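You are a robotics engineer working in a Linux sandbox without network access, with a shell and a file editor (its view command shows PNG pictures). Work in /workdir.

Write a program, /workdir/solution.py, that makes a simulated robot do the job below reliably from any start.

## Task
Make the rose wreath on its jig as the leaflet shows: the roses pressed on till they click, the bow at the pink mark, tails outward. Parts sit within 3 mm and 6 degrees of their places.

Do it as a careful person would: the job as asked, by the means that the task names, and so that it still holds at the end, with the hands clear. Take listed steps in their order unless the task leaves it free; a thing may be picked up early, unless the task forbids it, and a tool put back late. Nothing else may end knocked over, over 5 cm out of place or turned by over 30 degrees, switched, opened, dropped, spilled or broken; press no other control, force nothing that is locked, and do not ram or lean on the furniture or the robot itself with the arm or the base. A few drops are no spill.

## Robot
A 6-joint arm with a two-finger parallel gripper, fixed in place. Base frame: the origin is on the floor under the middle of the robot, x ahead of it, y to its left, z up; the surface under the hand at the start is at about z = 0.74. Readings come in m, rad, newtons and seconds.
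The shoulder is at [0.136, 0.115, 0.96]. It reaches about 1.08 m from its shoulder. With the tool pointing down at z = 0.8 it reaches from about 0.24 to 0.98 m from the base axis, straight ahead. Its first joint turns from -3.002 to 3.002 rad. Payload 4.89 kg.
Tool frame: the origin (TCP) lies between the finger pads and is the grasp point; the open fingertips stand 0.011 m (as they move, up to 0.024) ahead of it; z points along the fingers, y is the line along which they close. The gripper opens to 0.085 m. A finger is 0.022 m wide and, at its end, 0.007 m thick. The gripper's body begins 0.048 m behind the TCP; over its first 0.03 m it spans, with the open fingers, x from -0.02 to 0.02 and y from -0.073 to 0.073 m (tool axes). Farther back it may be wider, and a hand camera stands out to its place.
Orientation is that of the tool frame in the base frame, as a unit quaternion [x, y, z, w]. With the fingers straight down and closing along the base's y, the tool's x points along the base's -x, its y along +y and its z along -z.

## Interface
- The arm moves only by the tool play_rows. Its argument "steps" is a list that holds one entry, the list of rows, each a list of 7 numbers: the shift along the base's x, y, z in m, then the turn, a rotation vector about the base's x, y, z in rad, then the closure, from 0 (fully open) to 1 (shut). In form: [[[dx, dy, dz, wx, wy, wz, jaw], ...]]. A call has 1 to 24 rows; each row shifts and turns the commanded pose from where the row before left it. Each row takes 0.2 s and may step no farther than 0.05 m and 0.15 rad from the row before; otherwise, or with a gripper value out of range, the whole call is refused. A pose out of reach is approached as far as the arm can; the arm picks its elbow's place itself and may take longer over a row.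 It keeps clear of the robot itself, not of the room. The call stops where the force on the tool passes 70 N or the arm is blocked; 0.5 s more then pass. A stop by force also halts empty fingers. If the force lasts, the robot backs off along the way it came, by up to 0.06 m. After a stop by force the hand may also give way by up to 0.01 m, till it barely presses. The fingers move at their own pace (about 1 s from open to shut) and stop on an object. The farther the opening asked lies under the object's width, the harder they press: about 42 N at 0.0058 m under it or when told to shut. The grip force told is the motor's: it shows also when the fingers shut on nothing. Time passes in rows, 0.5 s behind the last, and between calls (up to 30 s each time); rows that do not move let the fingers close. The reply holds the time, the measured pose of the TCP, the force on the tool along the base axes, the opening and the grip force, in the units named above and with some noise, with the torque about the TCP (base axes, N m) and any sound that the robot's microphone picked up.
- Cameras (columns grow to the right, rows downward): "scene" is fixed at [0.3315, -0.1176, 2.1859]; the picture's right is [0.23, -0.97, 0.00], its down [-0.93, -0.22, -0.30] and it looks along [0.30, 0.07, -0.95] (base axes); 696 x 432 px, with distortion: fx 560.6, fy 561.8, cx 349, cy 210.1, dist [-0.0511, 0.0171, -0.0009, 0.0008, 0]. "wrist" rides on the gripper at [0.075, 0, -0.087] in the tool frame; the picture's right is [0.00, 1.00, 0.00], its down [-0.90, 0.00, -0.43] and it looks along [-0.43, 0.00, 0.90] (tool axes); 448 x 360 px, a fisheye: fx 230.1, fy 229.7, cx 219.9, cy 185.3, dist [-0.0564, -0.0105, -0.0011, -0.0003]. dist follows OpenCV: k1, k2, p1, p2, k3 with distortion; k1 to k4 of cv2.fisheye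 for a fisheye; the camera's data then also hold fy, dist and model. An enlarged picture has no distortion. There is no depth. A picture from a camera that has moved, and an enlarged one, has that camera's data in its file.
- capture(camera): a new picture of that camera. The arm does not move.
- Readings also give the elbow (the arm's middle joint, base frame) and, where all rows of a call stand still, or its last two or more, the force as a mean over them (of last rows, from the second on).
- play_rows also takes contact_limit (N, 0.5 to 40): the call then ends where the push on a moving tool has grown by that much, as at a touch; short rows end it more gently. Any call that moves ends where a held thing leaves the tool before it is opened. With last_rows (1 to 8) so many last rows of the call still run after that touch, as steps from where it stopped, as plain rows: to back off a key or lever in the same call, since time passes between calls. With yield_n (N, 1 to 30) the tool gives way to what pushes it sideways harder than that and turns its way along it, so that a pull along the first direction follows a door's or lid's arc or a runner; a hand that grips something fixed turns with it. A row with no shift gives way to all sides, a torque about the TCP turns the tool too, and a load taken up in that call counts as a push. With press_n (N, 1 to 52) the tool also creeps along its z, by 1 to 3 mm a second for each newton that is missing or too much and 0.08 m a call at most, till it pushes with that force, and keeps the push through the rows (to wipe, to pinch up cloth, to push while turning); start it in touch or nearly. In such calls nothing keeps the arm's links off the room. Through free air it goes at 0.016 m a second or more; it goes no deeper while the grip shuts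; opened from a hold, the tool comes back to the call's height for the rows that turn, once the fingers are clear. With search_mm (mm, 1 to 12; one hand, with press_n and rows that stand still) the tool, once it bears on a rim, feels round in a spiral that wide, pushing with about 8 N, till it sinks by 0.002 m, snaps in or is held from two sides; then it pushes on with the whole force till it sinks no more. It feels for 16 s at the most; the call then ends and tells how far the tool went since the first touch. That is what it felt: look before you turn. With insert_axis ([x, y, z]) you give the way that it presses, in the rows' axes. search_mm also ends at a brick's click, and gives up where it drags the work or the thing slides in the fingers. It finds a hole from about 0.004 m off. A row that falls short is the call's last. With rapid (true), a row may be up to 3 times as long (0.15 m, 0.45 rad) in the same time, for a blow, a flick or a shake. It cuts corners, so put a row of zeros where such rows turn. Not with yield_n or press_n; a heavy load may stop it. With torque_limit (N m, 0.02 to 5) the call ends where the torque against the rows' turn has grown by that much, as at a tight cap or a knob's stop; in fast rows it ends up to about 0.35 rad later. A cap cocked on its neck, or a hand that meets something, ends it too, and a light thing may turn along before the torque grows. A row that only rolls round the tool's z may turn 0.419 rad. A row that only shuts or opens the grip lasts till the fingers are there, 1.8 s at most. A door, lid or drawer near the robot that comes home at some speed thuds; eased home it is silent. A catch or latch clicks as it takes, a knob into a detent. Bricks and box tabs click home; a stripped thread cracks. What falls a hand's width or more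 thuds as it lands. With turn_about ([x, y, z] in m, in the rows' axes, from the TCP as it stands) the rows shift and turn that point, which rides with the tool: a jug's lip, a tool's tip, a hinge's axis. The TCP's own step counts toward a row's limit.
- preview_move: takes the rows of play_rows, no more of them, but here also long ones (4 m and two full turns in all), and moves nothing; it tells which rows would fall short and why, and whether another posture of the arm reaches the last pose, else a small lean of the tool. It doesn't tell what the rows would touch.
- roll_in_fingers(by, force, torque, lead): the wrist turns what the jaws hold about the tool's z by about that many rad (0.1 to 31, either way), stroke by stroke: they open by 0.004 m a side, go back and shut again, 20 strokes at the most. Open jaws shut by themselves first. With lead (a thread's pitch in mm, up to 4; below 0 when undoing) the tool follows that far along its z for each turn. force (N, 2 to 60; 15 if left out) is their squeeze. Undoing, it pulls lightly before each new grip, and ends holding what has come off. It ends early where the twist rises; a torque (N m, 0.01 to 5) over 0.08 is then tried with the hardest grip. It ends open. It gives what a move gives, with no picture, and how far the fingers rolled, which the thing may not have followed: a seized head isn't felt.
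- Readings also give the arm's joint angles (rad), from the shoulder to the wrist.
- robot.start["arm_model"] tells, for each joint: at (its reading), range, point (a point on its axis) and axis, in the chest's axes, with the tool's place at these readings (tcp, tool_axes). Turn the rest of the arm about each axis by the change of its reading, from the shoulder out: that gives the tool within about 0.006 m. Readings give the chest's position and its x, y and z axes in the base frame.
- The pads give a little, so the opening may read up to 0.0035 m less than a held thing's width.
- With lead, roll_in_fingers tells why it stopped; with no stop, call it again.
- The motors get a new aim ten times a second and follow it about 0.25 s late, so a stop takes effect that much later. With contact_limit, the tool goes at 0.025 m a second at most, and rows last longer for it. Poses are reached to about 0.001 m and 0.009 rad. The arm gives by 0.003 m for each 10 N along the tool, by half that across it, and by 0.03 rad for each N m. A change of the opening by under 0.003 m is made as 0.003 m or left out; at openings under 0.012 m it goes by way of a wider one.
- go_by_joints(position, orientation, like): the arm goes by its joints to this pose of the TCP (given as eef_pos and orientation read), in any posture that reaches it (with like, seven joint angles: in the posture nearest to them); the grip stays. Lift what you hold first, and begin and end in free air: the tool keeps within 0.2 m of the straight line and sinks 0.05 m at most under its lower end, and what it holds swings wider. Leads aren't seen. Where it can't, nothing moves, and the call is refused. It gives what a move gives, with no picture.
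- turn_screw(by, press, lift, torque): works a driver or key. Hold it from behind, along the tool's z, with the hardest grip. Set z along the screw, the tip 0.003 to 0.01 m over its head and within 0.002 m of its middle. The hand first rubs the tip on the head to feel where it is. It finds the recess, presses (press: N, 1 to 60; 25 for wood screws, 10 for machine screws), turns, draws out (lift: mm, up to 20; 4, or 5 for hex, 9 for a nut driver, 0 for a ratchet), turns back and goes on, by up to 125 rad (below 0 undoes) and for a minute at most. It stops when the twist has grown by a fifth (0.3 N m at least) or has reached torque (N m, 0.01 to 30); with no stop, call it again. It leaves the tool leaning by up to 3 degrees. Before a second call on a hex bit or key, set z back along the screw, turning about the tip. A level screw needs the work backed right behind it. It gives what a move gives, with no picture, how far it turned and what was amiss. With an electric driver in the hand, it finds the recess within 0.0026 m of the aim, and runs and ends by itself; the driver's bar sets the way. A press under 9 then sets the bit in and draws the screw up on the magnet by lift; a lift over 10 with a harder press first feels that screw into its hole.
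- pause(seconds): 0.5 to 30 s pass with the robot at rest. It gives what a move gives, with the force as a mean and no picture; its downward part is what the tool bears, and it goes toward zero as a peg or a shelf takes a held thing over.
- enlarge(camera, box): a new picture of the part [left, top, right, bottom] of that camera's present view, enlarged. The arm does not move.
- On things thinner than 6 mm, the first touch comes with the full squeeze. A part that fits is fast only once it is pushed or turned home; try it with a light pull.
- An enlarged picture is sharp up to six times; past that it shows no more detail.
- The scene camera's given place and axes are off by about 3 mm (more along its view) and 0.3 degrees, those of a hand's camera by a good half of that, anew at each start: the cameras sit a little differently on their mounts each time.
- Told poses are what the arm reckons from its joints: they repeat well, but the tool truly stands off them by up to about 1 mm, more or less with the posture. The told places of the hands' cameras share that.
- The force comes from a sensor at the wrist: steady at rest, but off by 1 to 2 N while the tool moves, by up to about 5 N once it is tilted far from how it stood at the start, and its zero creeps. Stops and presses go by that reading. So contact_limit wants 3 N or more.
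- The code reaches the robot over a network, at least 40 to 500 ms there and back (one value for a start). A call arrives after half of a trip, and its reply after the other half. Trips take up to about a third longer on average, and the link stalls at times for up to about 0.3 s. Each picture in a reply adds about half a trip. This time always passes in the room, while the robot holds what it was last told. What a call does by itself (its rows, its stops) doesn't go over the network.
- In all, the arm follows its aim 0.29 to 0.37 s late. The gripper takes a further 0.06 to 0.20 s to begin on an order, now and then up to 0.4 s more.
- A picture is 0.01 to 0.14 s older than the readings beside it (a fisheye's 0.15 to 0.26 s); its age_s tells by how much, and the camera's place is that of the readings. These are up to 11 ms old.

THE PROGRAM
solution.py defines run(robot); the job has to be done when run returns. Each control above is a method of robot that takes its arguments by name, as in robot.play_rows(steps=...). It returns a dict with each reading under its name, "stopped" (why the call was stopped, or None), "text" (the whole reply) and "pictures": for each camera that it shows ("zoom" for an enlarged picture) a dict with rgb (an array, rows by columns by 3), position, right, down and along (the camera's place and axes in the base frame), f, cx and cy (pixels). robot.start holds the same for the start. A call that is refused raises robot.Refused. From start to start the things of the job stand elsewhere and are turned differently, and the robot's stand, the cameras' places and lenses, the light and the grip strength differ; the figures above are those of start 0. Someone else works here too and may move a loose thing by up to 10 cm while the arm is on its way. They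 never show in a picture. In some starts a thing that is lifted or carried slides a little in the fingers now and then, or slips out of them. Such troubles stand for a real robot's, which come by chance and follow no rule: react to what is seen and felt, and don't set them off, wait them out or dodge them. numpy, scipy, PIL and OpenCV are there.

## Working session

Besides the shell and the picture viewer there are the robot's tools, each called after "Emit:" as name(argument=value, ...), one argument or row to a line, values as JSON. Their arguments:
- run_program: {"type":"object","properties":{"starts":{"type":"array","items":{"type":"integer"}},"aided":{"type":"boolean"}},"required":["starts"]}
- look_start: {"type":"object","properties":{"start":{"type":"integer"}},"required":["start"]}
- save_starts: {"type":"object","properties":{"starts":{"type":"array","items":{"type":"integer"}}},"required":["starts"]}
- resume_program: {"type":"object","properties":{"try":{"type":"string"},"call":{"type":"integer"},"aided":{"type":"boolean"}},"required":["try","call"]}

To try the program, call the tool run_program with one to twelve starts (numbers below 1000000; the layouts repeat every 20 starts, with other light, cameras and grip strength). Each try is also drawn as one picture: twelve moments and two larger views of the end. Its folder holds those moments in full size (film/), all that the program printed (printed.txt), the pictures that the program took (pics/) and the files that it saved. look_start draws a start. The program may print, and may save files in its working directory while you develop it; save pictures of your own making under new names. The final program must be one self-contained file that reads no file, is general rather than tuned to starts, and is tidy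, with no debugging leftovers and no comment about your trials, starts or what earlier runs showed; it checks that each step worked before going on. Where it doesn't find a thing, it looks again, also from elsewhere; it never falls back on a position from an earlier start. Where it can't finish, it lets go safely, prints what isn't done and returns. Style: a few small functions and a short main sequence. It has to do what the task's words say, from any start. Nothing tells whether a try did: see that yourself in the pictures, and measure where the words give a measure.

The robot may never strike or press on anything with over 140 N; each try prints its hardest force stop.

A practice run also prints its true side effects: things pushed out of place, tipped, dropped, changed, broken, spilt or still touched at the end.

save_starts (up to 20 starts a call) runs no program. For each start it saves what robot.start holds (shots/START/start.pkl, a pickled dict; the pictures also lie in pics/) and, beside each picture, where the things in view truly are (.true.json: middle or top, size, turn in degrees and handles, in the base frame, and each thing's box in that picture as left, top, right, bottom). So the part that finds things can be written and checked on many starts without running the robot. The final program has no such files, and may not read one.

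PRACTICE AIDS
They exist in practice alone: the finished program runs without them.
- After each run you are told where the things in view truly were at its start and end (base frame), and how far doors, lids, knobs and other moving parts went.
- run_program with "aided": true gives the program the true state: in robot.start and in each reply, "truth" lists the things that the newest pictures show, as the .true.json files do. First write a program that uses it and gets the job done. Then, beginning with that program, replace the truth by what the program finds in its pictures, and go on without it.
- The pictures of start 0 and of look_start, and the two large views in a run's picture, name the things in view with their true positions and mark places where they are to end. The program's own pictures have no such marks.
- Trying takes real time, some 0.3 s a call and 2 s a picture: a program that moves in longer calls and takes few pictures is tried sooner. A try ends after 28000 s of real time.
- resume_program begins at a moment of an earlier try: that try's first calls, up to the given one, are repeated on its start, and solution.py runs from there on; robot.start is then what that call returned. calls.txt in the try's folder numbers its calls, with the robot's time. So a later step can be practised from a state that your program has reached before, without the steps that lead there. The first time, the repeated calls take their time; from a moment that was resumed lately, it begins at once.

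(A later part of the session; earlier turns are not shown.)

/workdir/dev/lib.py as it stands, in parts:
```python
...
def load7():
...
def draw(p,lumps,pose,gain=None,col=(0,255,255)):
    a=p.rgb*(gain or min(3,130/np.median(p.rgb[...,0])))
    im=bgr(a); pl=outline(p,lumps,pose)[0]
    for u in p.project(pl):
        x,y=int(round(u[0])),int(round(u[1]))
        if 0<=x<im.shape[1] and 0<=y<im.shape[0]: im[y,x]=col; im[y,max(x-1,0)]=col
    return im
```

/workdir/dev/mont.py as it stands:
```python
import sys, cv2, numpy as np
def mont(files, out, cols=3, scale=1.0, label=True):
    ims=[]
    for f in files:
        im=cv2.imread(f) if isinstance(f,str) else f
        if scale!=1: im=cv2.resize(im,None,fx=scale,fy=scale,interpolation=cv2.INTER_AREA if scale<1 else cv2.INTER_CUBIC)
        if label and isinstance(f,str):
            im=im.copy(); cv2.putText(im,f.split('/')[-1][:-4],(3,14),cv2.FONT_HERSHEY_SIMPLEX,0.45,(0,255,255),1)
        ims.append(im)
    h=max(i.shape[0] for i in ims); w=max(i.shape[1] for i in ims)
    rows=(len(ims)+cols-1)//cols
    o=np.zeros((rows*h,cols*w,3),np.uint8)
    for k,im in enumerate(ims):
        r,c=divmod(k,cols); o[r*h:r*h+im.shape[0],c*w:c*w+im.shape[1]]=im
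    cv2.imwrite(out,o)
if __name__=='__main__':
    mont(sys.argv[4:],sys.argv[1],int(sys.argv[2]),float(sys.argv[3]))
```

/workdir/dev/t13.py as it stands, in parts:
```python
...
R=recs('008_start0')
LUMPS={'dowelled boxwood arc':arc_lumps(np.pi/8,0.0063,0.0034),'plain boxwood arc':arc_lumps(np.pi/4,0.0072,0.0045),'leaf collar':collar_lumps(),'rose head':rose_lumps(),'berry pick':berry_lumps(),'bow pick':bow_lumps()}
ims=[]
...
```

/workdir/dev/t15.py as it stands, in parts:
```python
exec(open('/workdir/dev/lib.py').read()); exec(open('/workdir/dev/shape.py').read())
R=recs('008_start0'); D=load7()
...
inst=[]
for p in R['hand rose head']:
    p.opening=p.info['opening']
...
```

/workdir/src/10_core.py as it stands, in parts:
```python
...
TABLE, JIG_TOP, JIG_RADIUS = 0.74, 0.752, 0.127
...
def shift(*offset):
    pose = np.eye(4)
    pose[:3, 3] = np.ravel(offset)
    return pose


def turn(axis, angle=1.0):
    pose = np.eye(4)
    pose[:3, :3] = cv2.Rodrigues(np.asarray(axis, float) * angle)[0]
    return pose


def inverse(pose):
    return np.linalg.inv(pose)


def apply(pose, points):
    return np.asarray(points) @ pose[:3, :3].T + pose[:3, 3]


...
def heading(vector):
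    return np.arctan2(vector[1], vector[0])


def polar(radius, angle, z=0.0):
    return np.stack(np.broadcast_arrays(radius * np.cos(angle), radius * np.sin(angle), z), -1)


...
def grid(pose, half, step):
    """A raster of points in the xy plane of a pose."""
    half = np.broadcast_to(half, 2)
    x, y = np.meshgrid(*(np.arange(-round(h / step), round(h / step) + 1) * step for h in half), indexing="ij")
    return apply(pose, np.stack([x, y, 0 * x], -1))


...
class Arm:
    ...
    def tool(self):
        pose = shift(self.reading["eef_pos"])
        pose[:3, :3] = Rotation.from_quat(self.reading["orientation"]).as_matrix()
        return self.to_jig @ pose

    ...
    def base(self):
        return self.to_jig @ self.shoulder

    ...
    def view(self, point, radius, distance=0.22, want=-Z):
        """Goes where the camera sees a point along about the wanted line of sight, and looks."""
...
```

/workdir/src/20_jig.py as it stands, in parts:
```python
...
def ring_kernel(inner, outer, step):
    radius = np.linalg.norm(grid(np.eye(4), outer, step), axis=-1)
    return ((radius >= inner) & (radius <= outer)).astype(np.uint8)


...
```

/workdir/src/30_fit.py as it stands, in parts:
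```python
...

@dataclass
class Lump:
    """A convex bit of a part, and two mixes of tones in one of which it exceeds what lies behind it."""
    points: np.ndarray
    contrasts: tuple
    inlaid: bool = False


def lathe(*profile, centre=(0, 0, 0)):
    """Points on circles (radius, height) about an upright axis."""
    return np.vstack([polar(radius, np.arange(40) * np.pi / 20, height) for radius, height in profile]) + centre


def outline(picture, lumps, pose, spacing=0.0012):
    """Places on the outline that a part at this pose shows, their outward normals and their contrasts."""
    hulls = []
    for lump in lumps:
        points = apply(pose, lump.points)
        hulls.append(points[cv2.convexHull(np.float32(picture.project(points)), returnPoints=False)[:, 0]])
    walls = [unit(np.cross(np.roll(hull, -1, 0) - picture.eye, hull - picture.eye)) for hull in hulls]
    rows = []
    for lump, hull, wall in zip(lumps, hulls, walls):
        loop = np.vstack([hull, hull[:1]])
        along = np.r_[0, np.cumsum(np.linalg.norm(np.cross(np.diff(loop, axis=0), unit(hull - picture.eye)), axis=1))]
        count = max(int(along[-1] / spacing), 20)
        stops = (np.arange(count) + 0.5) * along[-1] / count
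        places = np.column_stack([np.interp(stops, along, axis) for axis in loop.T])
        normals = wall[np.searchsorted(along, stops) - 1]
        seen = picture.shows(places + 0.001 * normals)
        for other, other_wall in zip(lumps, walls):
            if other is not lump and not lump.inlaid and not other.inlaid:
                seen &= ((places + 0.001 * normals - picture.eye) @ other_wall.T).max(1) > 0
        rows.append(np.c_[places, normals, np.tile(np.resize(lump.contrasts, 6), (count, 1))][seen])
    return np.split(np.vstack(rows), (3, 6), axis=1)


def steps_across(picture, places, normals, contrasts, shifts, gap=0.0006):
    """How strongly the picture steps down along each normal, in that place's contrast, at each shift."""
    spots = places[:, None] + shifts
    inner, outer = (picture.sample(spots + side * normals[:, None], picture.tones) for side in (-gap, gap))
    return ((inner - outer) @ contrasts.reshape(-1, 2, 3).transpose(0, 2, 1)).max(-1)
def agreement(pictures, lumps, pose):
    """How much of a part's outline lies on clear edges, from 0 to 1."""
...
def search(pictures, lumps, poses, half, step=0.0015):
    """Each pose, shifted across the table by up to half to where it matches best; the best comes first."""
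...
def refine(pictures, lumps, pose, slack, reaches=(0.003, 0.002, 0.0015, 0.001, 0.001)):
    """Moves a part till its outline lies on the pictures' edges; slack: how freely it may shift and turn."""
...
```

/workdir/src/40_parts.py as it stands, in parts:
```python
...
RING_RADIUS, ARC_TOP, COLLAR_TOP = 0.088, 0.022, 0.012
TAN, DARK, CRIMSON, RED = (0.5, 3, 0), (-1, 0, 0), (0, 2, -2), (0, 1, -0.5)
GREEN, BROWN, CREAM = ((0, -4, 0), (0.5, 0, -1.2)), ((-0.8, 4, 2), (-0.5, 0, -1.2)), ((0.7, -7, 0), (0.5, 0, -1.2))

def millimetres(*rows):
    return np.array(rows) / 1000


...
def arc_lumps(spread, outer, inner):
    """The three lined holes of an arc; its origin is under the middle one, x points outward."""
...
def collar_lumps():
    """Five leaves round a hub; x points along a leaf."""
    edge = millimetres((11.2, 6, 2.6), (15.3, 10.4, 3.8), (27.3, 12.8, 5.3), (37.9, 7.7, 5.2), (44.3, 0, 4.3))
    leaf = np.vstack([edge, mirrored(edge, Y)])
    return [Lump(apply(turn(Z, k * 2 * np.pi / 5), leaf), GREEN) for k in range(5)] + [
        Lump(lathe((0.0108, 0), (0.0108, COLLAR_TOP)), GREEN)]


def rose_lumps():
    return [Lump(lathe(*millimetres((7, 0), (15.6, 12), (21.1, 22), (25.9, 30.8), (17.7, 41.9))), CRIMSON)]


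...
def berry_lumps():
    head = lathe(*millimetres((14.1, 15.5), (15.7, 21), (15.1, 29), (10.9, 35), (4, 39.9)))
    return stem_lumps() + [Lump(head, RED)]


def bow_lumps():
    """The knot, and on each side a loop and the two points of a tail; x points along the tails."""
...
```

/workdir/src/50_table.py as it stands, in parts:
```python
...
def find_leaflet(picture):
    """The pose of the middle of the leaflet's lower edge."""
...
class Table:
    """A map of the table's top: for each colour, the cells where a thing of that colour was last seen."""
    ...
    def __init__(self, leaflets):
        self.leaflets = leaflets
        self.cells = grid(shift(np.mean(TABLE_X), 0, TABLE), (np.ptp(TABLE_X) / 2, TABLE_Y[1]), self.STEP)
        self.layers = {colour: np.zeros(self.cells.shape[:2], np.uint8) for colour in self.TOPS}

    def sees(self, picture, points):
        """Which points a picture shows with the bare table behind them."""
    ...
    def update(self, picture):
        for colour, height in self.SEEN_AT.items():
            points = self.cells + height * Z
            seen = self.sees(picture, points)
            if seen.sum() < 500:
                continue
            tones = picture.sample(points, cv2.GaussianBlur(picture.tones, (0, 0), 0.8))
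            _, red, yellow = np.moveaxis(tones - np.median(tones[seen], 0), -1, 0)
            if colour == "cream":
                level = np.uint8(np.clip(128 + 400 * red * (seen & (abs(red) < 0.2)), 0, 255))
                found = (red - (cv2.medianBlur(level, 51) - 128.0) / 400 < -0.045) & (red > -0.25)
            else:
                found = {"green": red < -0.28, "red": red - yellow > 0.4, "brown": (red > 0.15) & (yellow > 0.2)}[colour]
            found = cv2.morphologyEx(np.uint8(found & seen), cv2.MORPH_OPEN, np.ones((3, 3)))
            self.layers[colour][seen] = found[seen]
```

View /tmp/a.png

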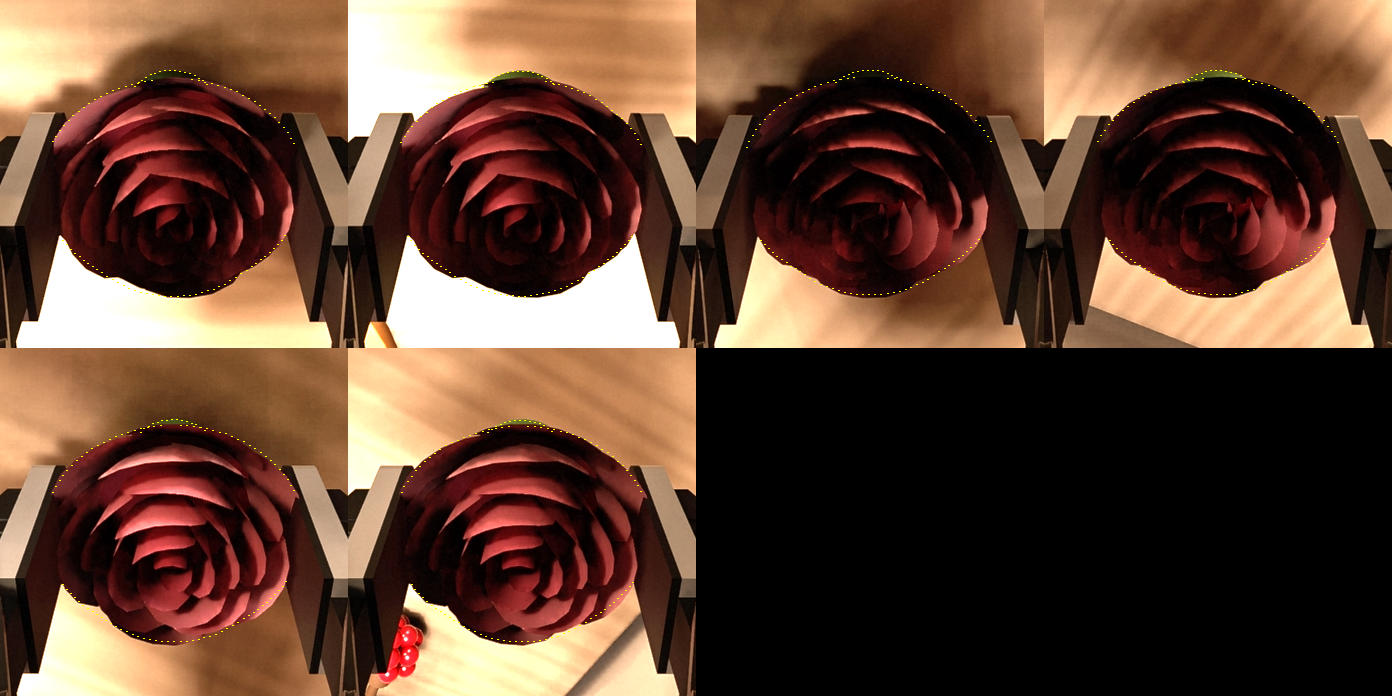

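```bash
cd /workdir && python3 - <<'E'
s=open('src/40_parts.py').read()
s=s.replace('''    return [Lump(lathe(*millimetres((7, 0), (15.6, 12), (21.1, 22), (25.9, 30.8), (17.7, 41.9))), CRIMSON)]
''','''    """The bloom and the calyx that it stands on."""
    return [Lump(lathe(*millimetres((12, 9), (17, 16), (21.5, 23), (26, 31.2), (17.3, 41.3))), CRIMSON),
            Lump(lathe(*millimetres((11.5, 0), (12, 8))), DARK_GREEN)]
''')
s=s.replace("TAN, DARK, CRIMSON, RED = (0.5, 3, 0), (-1, 0, 0), (0, 2, -2), (0, 1, -0.5)\n","TAN, DARK, CRIMSON, RED = (0.5, 3, 0), (-1, 0, 0), ((0, 2, -2), (-0.4, 0, 0)), (0, 1, -0.5)\nDARK_GREEN = (0, -3, 0), (-0.8, 0, 0)\n")
s+='''

@dataclass
class Hold:
    """A way to pinch a part: at a frame of the part whose y is the line of closing and whose z is up."""
    frame: np.ndarray
    width: float
    depth: float                # how far the fingertips should go past the frame
    leans: range                # the hand's leans about the line of closing that hold, in degrees
    fitting: tuple = (0,)       # those with which the part can be put in its place, the best first
    floor: float = 0.002        # how far the fingertips stay above the table


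@dataclass
class Kind:
    """A kind of part. Its origin is the point that sits on its seat, with z up."""
    name: str
    lumps: list
    colour: str
    patch: np.ndarray           # discs (x, y, radius) that cover its colour on the table's map
    rests: list                 # how it lies on the table about that patch's origin, the handiest first
    holds: list
    plunge: float               # how far it goes down from meeting its seat's rim to sitting
    alike: int                  # in how many turns about z it looks the same
    size: float                 # the radius of a picture that shows it
    perches: list = field(default_factory=list)     # other ways in which it may be found


def arc_kind(name, spread, outer, inner, length, plunge):
    discs = np.c_[polar(RING_RADIUS, np.linspace(-length, length, 15))[:, :2] - [RING_RADIUS, 0], np.full(15, 0.021)]
    holds = [Hold(shift(0, 0, 0.018) @ turn(Z, yaw), 0.0391, 0.013, range(-45, 46, 15)) for yaw in (-np.pi / 2, np.pi / 2)]
    return Kind(name, arc_lumps(spread, outer, inner), "green", discs, [np.eye(4)], holds, plunge, 1, 0.11)


def spun(height, *how, **more):
    """Holds from all round on a round part."""
    return [Hold(shift(0, 0, height) @ turn(Z, k * np.pi / 12), *how, **more) for k in range(24)]


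def lying(height, degrees, point):
    """A part tilted about its y, with a point of it at a height over the patch's origin."""
    return shift(0, 0, height) @ turn(Y, np.radians(degrees)) @ shift(-np.array(point))


DOWELLED_ARC = arc_kind("dowelled arc", np.pi / 8, 0.0063, 0.0034, 0.38, 0.015)
PLAIN_ARC = arc_kind("plain arc", np.pi / 4, 0.0072, 0.0045, 0.78, 0.034)
COLLAR = Kind("leaf collar", collar_lumps(), "green", np.array([[0, 0, 0.034]]), [np.eye(4)],
              spun(0.012, 0.0206, 0.0055, range(-48, 49, 12), floor=0.0065), 0.023, 5, 0.065)
ROSE = Kind("rose", rose_lumps(), "red", np.array([[0, 0, 0.025]]), [np.eye(4)],
            spun(0.026, 0.0492, 0.011, range(-135, 136, 15)), 0.011, 24, 0.055)
BERRY = Kind("berry pick", berry_lumps(), "red", np.array([[0, 0, 0.015]]), [lying(0.0157, 90, (0, 0, 0.026))],
             spun(0.024, 0.031, 0.011, range(-150, 151, 15), (45, 60, 30)), 0.019, 24, 0.06,
             [lying(height, tilt, (0, 0, 0.026)) for height, tilt in ((0.017, 70), (0.022, 95), (0.018, 130))])
BOW = Kind("bow", bow_lumps(), "cream", np.array([[0, 0, 0.028]]), [lying(0.0176, 28, (0, 0, 0)) @ shift(-0.018, 0, -0.0096)],
           [Hold(shift(0, 0, 0.026) @ turn(Z, yaw), 0.022, 0.007, range(-45, 46, 15)) for yaw in (-np.pi / 2, np.pi / 2)],
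           0.019, 1, 0.075, [shift(-0.01, 0, 0.028)])
'''
open('src/40_parts.py','w').write(s)

s=open('src/50_table.py').read()
s=s.replace('''"brown": (red > 0.15) & (yellow > 0.2)}[colour]
            found = cv2.morphologyEx(np.uint8(found & seen), cv2.MORPH_OPEN, np.ones((3, 3)))
            self.layers[colour][seen] = found[seen]
''','''"brown": (red > 0.09) & (yellow > 0.13)}[colour]
            speck = 3 if colour in ("green", "red") else 5
            found = cv2.morphologyEx(np.uint8(found & seen), cv2.MORPH_OPEN, np.ones((speck, speck)))
            self.layers[colour][seen] = found[seen]

    def covered(self, discs, points=None):
        """Which cells (or points) lie in any of the discs (x, y, radius)."""
        points = self.cells if points is None else points
        return np.any([np.hypot(points[..., 0] - x, points[..., 1] - y) < radius for x, y, radius in discs], 0)

    def patches(self, kind):
        """Poses on the table where the map shows a patch like this kind's, the likeliest first."""
        points = grid(np.eye(4), 0.11, self.STEP)
        yaws = np.arange(60 if len(kind.patch) > 1 else 1) * np.pi / 30
        scores = []
        for yaw in yaws:
            inner, outer = (self.covered(kind.patch + [0, 0, more], apply(turn(Z, -yaw), points)) for more in (0, 0.016))
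            mould = (inner - 0.5 * (outer & ~inner)) / inner.sum()
            scores.append(cv2.filter2D(np.float32(self.layers[kind.colour]), -1, mould, borderType=cv2.BORDER_CONSTANT))
        best = np.max(scores, 0)
        peaks = np.argwhere((best > 0.25) & (best == cv2.dilate(best, np.ones((11, 11)))))
        return [shift(self.cells[i, j]) @ turn(Z, yaws[np.argmax([score[i, j] for score in scores])])
                for i, j in sorted(peaks, key=lambda peak: -best[tuple(peak)])]

    def under(self, kind, pose):
        """The cells under a part at a pose and close round it."""
        if len(kind.patch) > 1:
            return self.covered(kind.patch + [0, 0, 0.01], apply(inverse(pose), self.cells))
        mask = np.zeros(self.cells.shape[:2], np.uint8)
        for lump in kind.lumps:
            cells = (apply(pose, lump.points) - self.cells[0, 0])[:, 1::-1] / self.STEP
            cv2.fillConvexPoly(mask, cv2.convexHull(np.int32(np.round(cells))), 1)
        return cv2.dilate(mask, ring_kernel(0, 0.009, self.STEP)) > 0

    def remove(self, kind, pose):
        under = self.under(kind, pose)
        for colour in (kind.colour, "cream"):
            self.layers[colour][under] = 0

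    def posts(self):
        """All that stands on the table, as upright cylinders (x, y, top, radius)."""
        posts = [self.built]
        for colour, top in self.TOPS.items():
            places = self.cells[::3, ::3][self.layers[colour][::3, ::3] > 0]
            posts.append(np.c_[places + top * Z, np.full(len(places), 0.003)])
        return np.vstack(posts)
''')
s=s.replace('''for colour in self.TOPS}
''','''for colour in self.TOPS}
        self.built = np.array([[0, 0, JIG_TOP, JIG_RADIUS]])
''')
s=s.replace("& (red > -0.25)","& (red > -0.25) & (abs(points[..., 1]) < 0.51)")
s+='''

def survey(arm, table):
    """Looks the whole table over."""
    stations = [(0.14, 0.34), (-0.24, 0.34), (-0.22, 0), (-0.24, -0.34), (0.14, -0.34)]
    for x, y in stations if arm.tool[1, 3] > 0 else stations[::-1]:
        table.update(arm.view(np.array([x, y, TABLE]), 0.28, 0.42))


def match(pictures, kind, patch):
    """The pose in which a part near a patch best fits the pictures, and how well it does."""
    guesses = []
    for rest in kind.rests + kind.perches:
        if len(kind.patch) > 1:
            yaws = np.linspace(-0.15, 0.15, 11)
        else:
            period = 2 * np.pi / (kind.alike if rest[2, 2] > 0.999 else 1)
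            yaws = np.arange(0, period, 0.105)
        guesses += [patch @ turn(Z, yaw) @ rest for yaw in yaws]
    guesses = search(pictures[:1], kind.lumps, guesses, 0.014, 0.002)[:16]
    guesses = search(pictures, kind.lumps, guesses, 0.003)[:4]
    poses = [refine(pictures, kind.lumps, pose, (0.01, 0.01, 0.003, 0.05, 0.05, 0.1)) for pose in guesses]
    return max(((pose, agreement(pictures, kind.lumps, pose)) for pose in poses), key=lambda option: option[1])


def look_round(arm, point, radius):
    """Pictures of a point from above and from two sides."""
    away = heading(point - arm.base[:3, 3])
    sights = [-Z] + [polar(np.sin(0.55), away + aside, -np.cos(0.55)) for aside in (-1, 1)]
    return [arm.view(point, radius, want=sight) for sight in sights]
'''
open('src/50_table.py','w').write(s)
E
cat > dev/t16.py <<'E'
exec(open('/workdir/dev/lib.py').read())
import time
D=load7()
KN={'dowelled boxwood arc':DOWELLED_ARC,'plain boxwood arc':PLAIN_ARC,'leaf collar':COLLAR,'rose head':ROSE,'berry pick':BERRY,'bow pick':BOW}
for s,R in D.items():
    T=Table([find_leaflet(R['leaflet'][0])])
    for p in R['survey']: T.update(p)
    line=[]
    for n,k in KN.items():
        t0=time.time(); C=T.patches(k); m=3 if 'pick' in n else 1
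        out=[]
        for i in range(0,len(R[n]),m):
            pics=R[n][i:i+m]; c=pics[0].info['centre']
            if s==6 and k is BOW: pics=pics[:1]
            d=[np.linalg.norm(P[:2,3]-c[:2]) for P in C]; j=int(np.argmin(d))
            P,sc=match(pics,k,C[j])
            out.append('#%d %.2f t%.0f'%(j,sc,np.degrees(np.arccos(P[2,2]))))
            T.remove(k,P)
        line.append(n[:4]+'(%d) '%len(C)+', '.join(out))
    print(s,' | '.join(line),flush=True)
E
time python3 dev/t16.py
```

```text
2 dowe(14) #0 0.86 t0, #2 0.61 t0 | plai(37) #1 0.85 t0, #0 0.96 t0 | leaf(4) #3 0.97 t0, #2 0.99 t0, #0 0.99 t0, #1 0.97 t0 | rose(66) #3 0.91 t0, #2 0.93 t0, #4 0.90 t0, #0 0.90 t0 | berr(7) #0 0.89 t90, #6 0.90 t91 | bow (38) #2 0.82 t2
4 dowe(17) #2 0.68 t0, #1 0.68 t0 | plai(58) #3 0.44 t1, #0 0.97 t0 | leaf(24) #5 0.98 t0, #2 0.97 t0, #3 0.97 t0, #0 0.97 t0 | rose(109) #3 0.92 t0, #1 0.90 t0, #0 0.91 t0, #2 0.89 t0 | berr(3) #2 0.87 t90, #0 0.86 t91 | bow (3) #1 0.88 t28
5 dowe(16) #0 0.72 t0, #3 0.70 t0 | plai(54) #1 0.99 t0, #2 0.42 t0 | leaf(6) #2 0.94 t0, #3 0.97 t0, #0 0.99 t0, #1 0.97 t0 | rose(24) #3 0.87 t0, #2 0.92 t0, #1 0.92 t0, #0 0.91 t0 | berr(4) #3 0.91 t89, #1 0.85 t91 | bow (102) #1 0.22 t1
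6 dowe(15) #1 0.99 t0, #0 0.97 t0 | plai(34) #0 0.98 t1, #1 0.99 t0 | leaf(6) #4 0.98 t0, #5 0.99 t0, #1 0.98 t0, #0 0.98 t1 | rose(116) #3 0.80 t0, #1 0.92 t0, #0 0.91 t0, #2 0.90 t0 | berr(2) #1 0.89 t91, #0 0.81 t91 | bow (3) #1 0.86 t28
9 dowe(17) #0 0.99 t0, #8 0.71 t0 | plai(47) #1 0.98 t0, #0 0.98 t0 | leaf(4) #3 0.99 t0, #2 0.98 t1, #1 0.99 t0, #0 0.98 t0 | rose(90) #0 0.79 t0, #3 0.93 t0, #4 0.89 t0, #1 0.92 t0 | berr(2) #0 0.85 t91, #1 0.87 t91 | bow (5) #0 0.76 t28
10 dowe(18) #0 0.70 t0, #1 1.00 t0 | plai(53) #0 0.99 t0, #5 0.69 t0 | leaf(4) #3 0.98 t0, #2 0.98 t0, #0 0.99 t0, #1 0.97 t0 | rose(7) #2 0.90 t0, #3 0.92 t0, #0 0.91 t0, #1 0.89 t0 | berr(2) #0 0.78 t134, #1 0.82 t89 | bow (1) #0 0.00 t28
15 dowe(14) #1 0.65 t0, #0 0.97 t0 | plai(47) #0 0.96 t0, #4 0.40 t1 | leaf(7) #3 0.75 t1, #5 0.94 t1, #2 0.99 t0, #0 0.98 t0 | rose(66) #4 0.84 t0, #2 0.92 t0, #3 0.92 t0, #0 0.89 t0 | berr(5) #4 0.94 t90, #0 0.86 t90 | bow (3) #1 0.82 t28
17 dowe(20) #0 1.00 t0, #2 0.99 t0 | plai(58) #2 0.99 t0, #0 0.99 t0 | leaf(5) #3 0.98 t1, #4 0.98 t0, #0 0.98 t0, #1 0.90 t0 | rose(107) #2 0.73 t0, #3 0.69 t0, #0 0.92 t0, #1 0.88 t0 | berr(6) #4 0.94 t91, #5 0.71 t91 | bow (16) #0 0.76 t28
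18 dowe(18) #1 0.70 t0, #0 0.98 t0 | plai(39) #0 0.99 t0, #2 0.41 t1 | leaf(8) #3 0.98 t0, #5 0.99 t0, #0 0.97 t1, #2 0.98 t0 | rose(185) #0 0.88 t0, #16 0.71 t2, #2 0.91 t0, #1 0.89 t0 | berr(3) #2 0.86 t90, #1 0.85 t91 | bow (185) #1 0.87 t28
19 dowe(14) #0 0.99 t0, #3 0.99 t0 | plai(49) #0 0.97 t0, #4 0.40 t1 | leaf(7) #0 0.95 t1, #6 0.98 t1, #2 0.97 t0, #1 0.96 t0 | rose(65) #3 0.88 t0, #2 0.90 t0, #1 0.91 t0, #0 0.90 t0 | berr(2) #1 0.79 t90, #0 0.86 t90 | bow (8) #3 0.85 t28
real	1m29.687s
user	1m24.833s
sys	0m3.746s
```

```bash
cd /workdir && python3 - <<'E'
s=open('src/50_table.py').read()
s=s.replace('''            mould = (inner - 0.5 * (outer & ~inner)) / inner.sum()
''','''            mould = cv2.GaussianBlur((inner - 0.5 * (outer & ~inner)) / inner.sum(), (0, 0), 2)
''')
s=s.replace('''        peaks = np.argwhere((best > 0.25) & (best == cv2.dilate(best, np.ones((11, 11)))))
        return [shift(self.cells[i, j]) @ turn(Z, yaws[np.argmax([score[i, j] for score in scores])])
                for i, j in sorted(peaks, key=lambda peak: -best[tuple(peak)])]
''','''        patches = []
        while best.max() > 0.3 and len(patches) < 8:
            i, j = np.unravel_index(best.argmax(), best.shape)
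            patches.append(shift(self.cells[i, j]) @ turn(Z, yaws[np.argmax([score[i, j] for score in scores])]))
            best[self.covered(kind.patch + [0, 0, 0.008], apply(inverse(patches[-1]), self.cells))] = 0
        return patches
''')
open('src/50_table.py','w').write(s)
s=open('dev/t16.py').read()
s=s.replace("            d=[np","            if 'arc' in n: T.update(pics[0]); C=T.patches(k)\n            d=[np")
s=s.replace("    line=[]","    line=[]; im=np.zeros(T.cells.shape,np.uint8)+40\n    for c,col in (('brown',(0,140,255)),('cream',(255,255,255)),('green',(0,200,0)),('red',(0,0,255))): im[T.layers[c]>0]=col\n    ims.append(np.ascontiguousarray(im[::-1,::-1]))")
s=s.replace("D=load7()","D=load7(); ims=[]; bad=[]").replace("            T.remove","            if sc<0.7: bad.append(draw(pics[0],k.lumps,P))\n            T.remove")
s+="mont([ims[k] for k in (2,5,8)],'/tmp/a.png',3,0.95); mont(bad[:8],'/tmp/b.png',4,0.8)\n"
open('dev/t16.py','w').write(s)
E
time python3 dev/t16.py
```

```text
2 dowe(8) #0 0.86 t0, #0 0.84 t0 | plai(8) #1 0.85 t0, #0 0.96 t0 | leaf(4) #2 0.97 t0, #3 0.99 t0, #0 0.99 t0, #1 0.97 t0 | rose(6) #1 0.91 t0, #0 0.93 t0, #3 0.90 t0, #2 0.90 t0 | berr(2) #0 0.89 t90, #1 0.90 t91 | bow (4) #3 0.82 t2
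4 dowe(8) #0 0.97 t0, #0 0.97 t0 | plai(8) #3 0.44 t1, #0 0.97 t0 | leaf(5) #3 0.98 t0, #2 0.97 t0, #1 0.97 t0, #0 0.97 t0 | rose(6) #3 0.92 t0, #1 0.90 t0, #0 0.91 t0, #2 0.89 t0 | berr(2) #1 0.87 t90, #0 0.86 t91 | bow (1) #0 0.88 t28
5 dowe(8) #0 1.00 t0, #0 1.00 t0 | plai(8) #3 0.42 t1, #1 0.45 t1 | leaf(6) #1 0.94 t0, #3 0.97 t0, #2 0.99 t0, #0 0.97 t0 | rose(6) #3 0.87 t0, #0 0.92 t0, #2 0.92 t0, #1 0.91 t0 | berr(2) #1 0.91 t89, #0 0.85 t91 | bow (1) #0 0.85 t2
6 dowe(8) #1 0.99 t0, #0 0.97 t0 | plai(8) #3 0.44 t1, #1 0.45 t0 | leaf(6) #3 0.98 t0, #2 0.99 t0, #1 0.98 t0, #0 0.98 t1 | rose(6) #3 0.80 t0, #1 0.92 t0, #0 0.91 t0, #2 0.90 t0 | berr(2) #1 0.89 t91, #0 0.81 t91 | bow (2) #0 0.86 t28
9 dowe(8) #0 0.99 t0, #0 1.00 t0 | plai(8) #1 0.98 t0, #1 0.44 t1 | leaf(7) #2 0.99 t0, #3 0.98 t1, #1 0.99 t0, #0 0.98 t0 | rose(6) #0 0.79 t0, #2 0.93 t0, #3 0.89 t0, #1 0.92 t0 | berr(2) #0 0.85 t91, #1 0.87 t91 | bow (2) #0 0.76 t28Traceback (most recent call last):
  File "/workdir/dev/t16.py", line 18, in <module>
    d=[np.linalg.norm(P[:2,3]-c[:2]) for P in C]; j=int(np.argmin(d))
                                                        ~~~~~~~~~^^^
    return _wrapfunc(a, 'argmin', axis=axis, out=out, **kwds)
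    return _wrapit(obj, method, *args, **kwds)
    result = getattr(arr, method)(*args, **kwds)
ValueError: attempt to get argmin of an empty sequence

real	1m25.340s
user	1m21.588s
sys	0m3.459s
```

View /tmp/b.png

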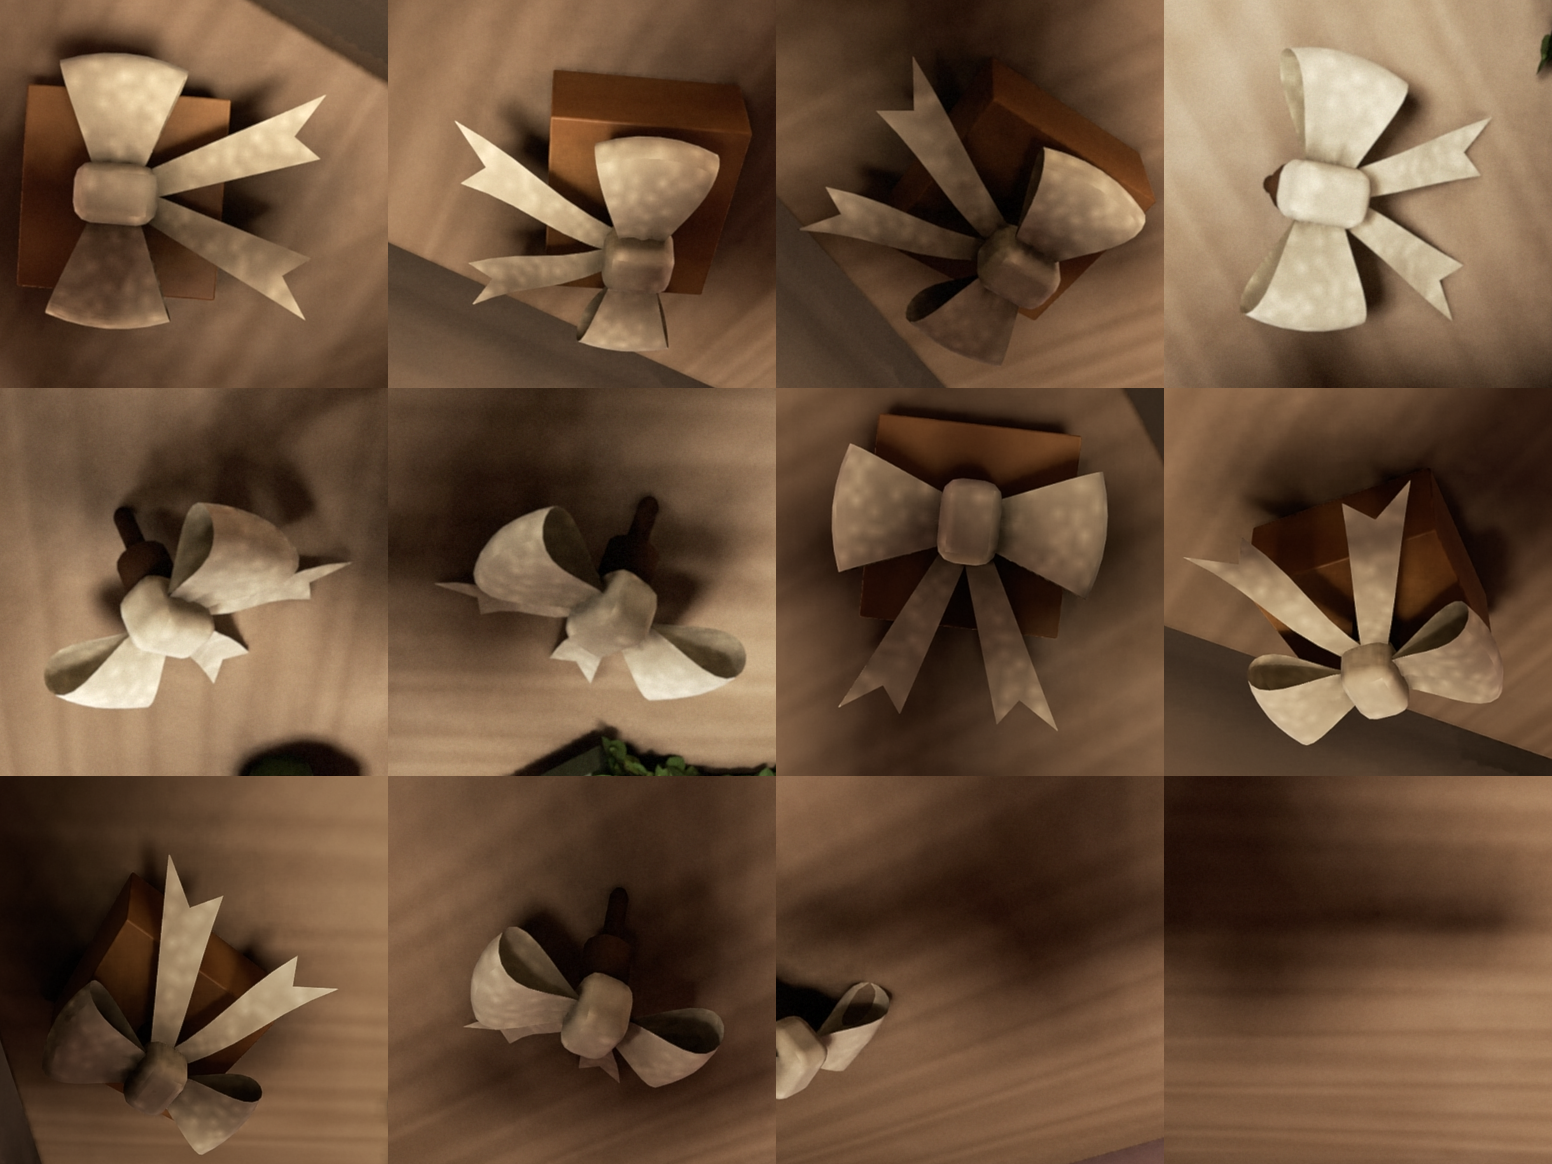

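```bash
cd /workdir && python3 - <<'E'
s=open('src/50_table.py').read()
i,j=s.index('    def covered'),s.index('    def remove')
s=s[:i]+'''    def painted(self, shapes, margin, cells=None):
        """Which cells lie under any of the convex shapes, or within margin of one."""
        cells = self.cells if cells is None else cells
        mask = np.zeros(cells.shape[:2], np.uint8)
        for points in shapes:
            corners = np.int32(np.round((points - cells[0, 0])[:, 1::-1] / self.STEP))
            cv2.fillConvexPoly(mask, cv2.convexHull(corners), 1)
        return cv2.dilate(mask, ring_kernel(0, margin, self.STEP)) > 0

    def patches(self, kind):
        """Poses on the table where the map shows a patch like this kind's, the likeliest first."""
        cells = grid(np.eye(4), 0.11, self.STEP)
        yaws = np.arange(60 if len(kind.patch) > 1 else 1) * np.pi / 30
        scores = []
        for yaw in yaws:
            inner, outer = (self.painted(apply(turn(Z, yaw), kind.patch), margin, cells) for margin in (0, 0.016))
            mould = cv2.GaussianBlur(np.float32((inner - 0.5 * (outer & ~inner)) / inner.sum()), (0, 0), 2)
            scores.append(cv2.filter2D(self.layers[kind.colour], cv2.CV_32F, mould, borderType=cv2.BORDER_CONSTANT))
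        best, patches = np.max(scores, 0), []
        while best.max() > 0.25 and len(patches) < 8:
            i, j = np.unravel_index(best.argmax(), best.shape)
            patches.append(shift(self.cells[i, j]) @ turn(Z, yaws[np.argmax([score[i, j] for score in scores])]))
            best[self.painted(apply(patches[-1], kind.patch), 0.008)] = 0
        return patches

'''+s[j:]
s=s.replace('''        under = self.under(kind, pose)
''','''        shapes = kind.patch if len(kind.patch) > 1 else [lump.points for lump in kind.lumps]
        under = self.painted([apply(pose, points) for points in shapes], 0.009)
''')
open('src/50_table.py','w').write(s)
s=open('src/40_parts.py').read()
s=s.replace("    patch: np.ndarray           # discs (x, y, radius) that cover its colour on the table's map","    patch: list                 # convex shapes that cover its colour on the table's map")
s=s.replace('''    discs = np.c_[polar(RING_RADIUS, np.linspace(-length, length, 15))[:, :2] - [RING_RADIUS, 0], np.full(15, 0.021)]
''','''    ends = np.linspace(-length, length, 7)
    patch = [polar(RING_RADIUS + np.array([-0.021, 0.021] * 2), np.repeat(span, 2)) - RING_RADIUS * X
             for span in zip(ends, ends[1:])]
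''').replace('"green", discs,','"green", patch,').replace("0.0034, 0.38,","0.0034, 0.59,").replace("0.0045, 0.78,","0.0045, 0.98,")
import re
s=re.sub(r"np\.array\(\[\[0, 0, (0\.0\d+)\]\]\)",r"[lathe((\1, 0))]",s)
open('src/40_parts.py','w').write(s)
s=open('dev/t16.py').read()
s=s.replace("            d=[np","            if not C: out.append('none'); continue\n            d=[np")
open('dev/t16.py','w').write(s)
E
time python3 dev/t16.py
```

```text
2 dowe(8) #1 0.86 t0, #0 0.84 t0 | plai(8) #1 0.85 t0, #0 0.96 t0 | leaf(4) #2 0.97 t0, #3 0.99 t0, #0 0.99 t0, #1 0.97 t0 | rose(6) #1 0.91 t0, #0 0.93 t0, #3 0.90 t0, #2 0.90 t0 | berr(2) #0 0.89 t90, #1 0.90 t91 | bow (6) #3 0.82 t2
4 dowe(8) #0 0.97 t0, #0 0.97 t0 | plai(8) #0 0.97 t0, #0 0.97 t0 | leaf(4) #3 0.98 t0, #2 0.97 t0, #1 0.97 t0, #0 0.97 t0 | rose(6) #3 0.92 t0, #1 0.90 t0, #0 0.91 t0, #2 0.89 t0 | berr(2) #1 0.87 t90, #0 0.86 t91 | bow (2) #0 0.88 t28
5 dowe(8) #0 1.00 t0, #0 1.00 t0 | plai(8) #3 0.46 t1, #1 0.45 t1 | leaf(6) #1 0.94 t0, #3 0.97 t0, #2 0.99 t0, #0 0.97 t0 | rose(6) #2 0.87 t0, #0 0.92 t0, #3 0.92 t0, #1 0.91 t0 | berr(2) #1 0.91 t89, #0 0.85 t91 | bow (2) #1 0.22 t1
6 dowe(8) #1 0.99 t0, #0 0.97 t0 | plai(8) #0 0.98 t1, #1 0.26 t1 | leaf(5) #3 0.98 t0, #2 0.99 t0, #1 0.98 t0, #0 0.98 t1 | rose(6) #3 0.80 t0, #1 0.92 t0, #0 0.91 t0, #2 0.90 t0 | berr(2) #1 0.89 t91, #0 0.81 t91 | bow (2) #0 0.86 t28
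9 dowe(8) #0 0.99 t0, #0 1.00 t0 | plai(8) #1 0.98 t0, #0 0.98 t0 | leaf(6) #3 0.99 t0, #2 0.98 t1, #1 0.99 t0, #0 0.98 t0 | rose(6) #1 0.79 t0, #2 0.93 t0, #3 0.89 t0, #0 0.92 t0 | berr(2) #0 0.85 t91, #1 0.87 t91 | bow (2) #0 0.76 t28
10 dowe(8) #0 1.00 t0, #0 1.00 t0 | plai(8) #2 0.44 t1, #1 0.44 t0 | leaf(6) #2 0.98 t0, #3 0.98 t0, #0 0.99 t0, #1 0.97 t0 | rose(6) #0 0.90 t0, #1 0.92 t0, #2 0.91 t0, #3 0.89 t0 | berr(2) #0 0.78 t134, #1 0.82 t89 | bow (0) none
15 dowe(8) #1 0.92 t0, #0 0.97 t0 | plai(8) #0 0.96 t0, #0 0.93 t0 | leaf(4) #2 0.75 t1, #3 0.94 t1, #1 0.99 t0, #0 0.98 t0 | rose(5) #1 0.84 t0, #0 0.92 t0, #3 0.92 t0, #2 0.89 t0 | berr(2) #1 0.94 t90, #0 0.86 t90 | bow (2) #0 0.82 t28
17 dowe(8) #0 1.00 t0, #0 0.99 t0 | plai(8) #2 0.45 t1, #0 0.99 t0 | leaf(5) #2 0.98 t1, #3 0.98 t0, #1 0.98 t0, #0 0.90 t0 | rose(6) #2 0.73 t0, #3 0.69 t0, #0 0.92 t0, #1 0.88 t0 | berr(2) #0 0.94 t91, #1 0.71 t91 | bow (4) #0 0.76 t28
18 dowe(8) #0 0.98 t0, #0 0.98 t0 | plai(8) #3 0.24 t0, #0 0.97 t0 | leaf(5) #1 0.98 t0, #3 0.99 t0, #2 0.97 t1, #0 0.98 t0 | rose(5) #1 0.88 t0, #4 0.71 t2, #0 0.91 t0, #2 0.89 t0 | berr(2) #1 0.86 t90, #0 0.85 t91 | bow (5) #1 0.87 t28
19 dowe(8) #0 0.99 t0, #0 0.99 t0 | plai(8) #1 0.39 t1, #1 0.44 t0 | leaf(6) #0 0.95 t1, #3 0.98 t1, #2 0.97 t0, #1 0.96 t0 | rose(6) #3 0.88 t0, #2 0.90 t0, #1 0.91 t0, #0 0.90 t0 | berr(2) #0 0.79 t90, #1 0.86 t90 | bow (5) #1 0.85 t28
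real	1m53.860s
user	1m49.127s
sys	0m4.747s
```

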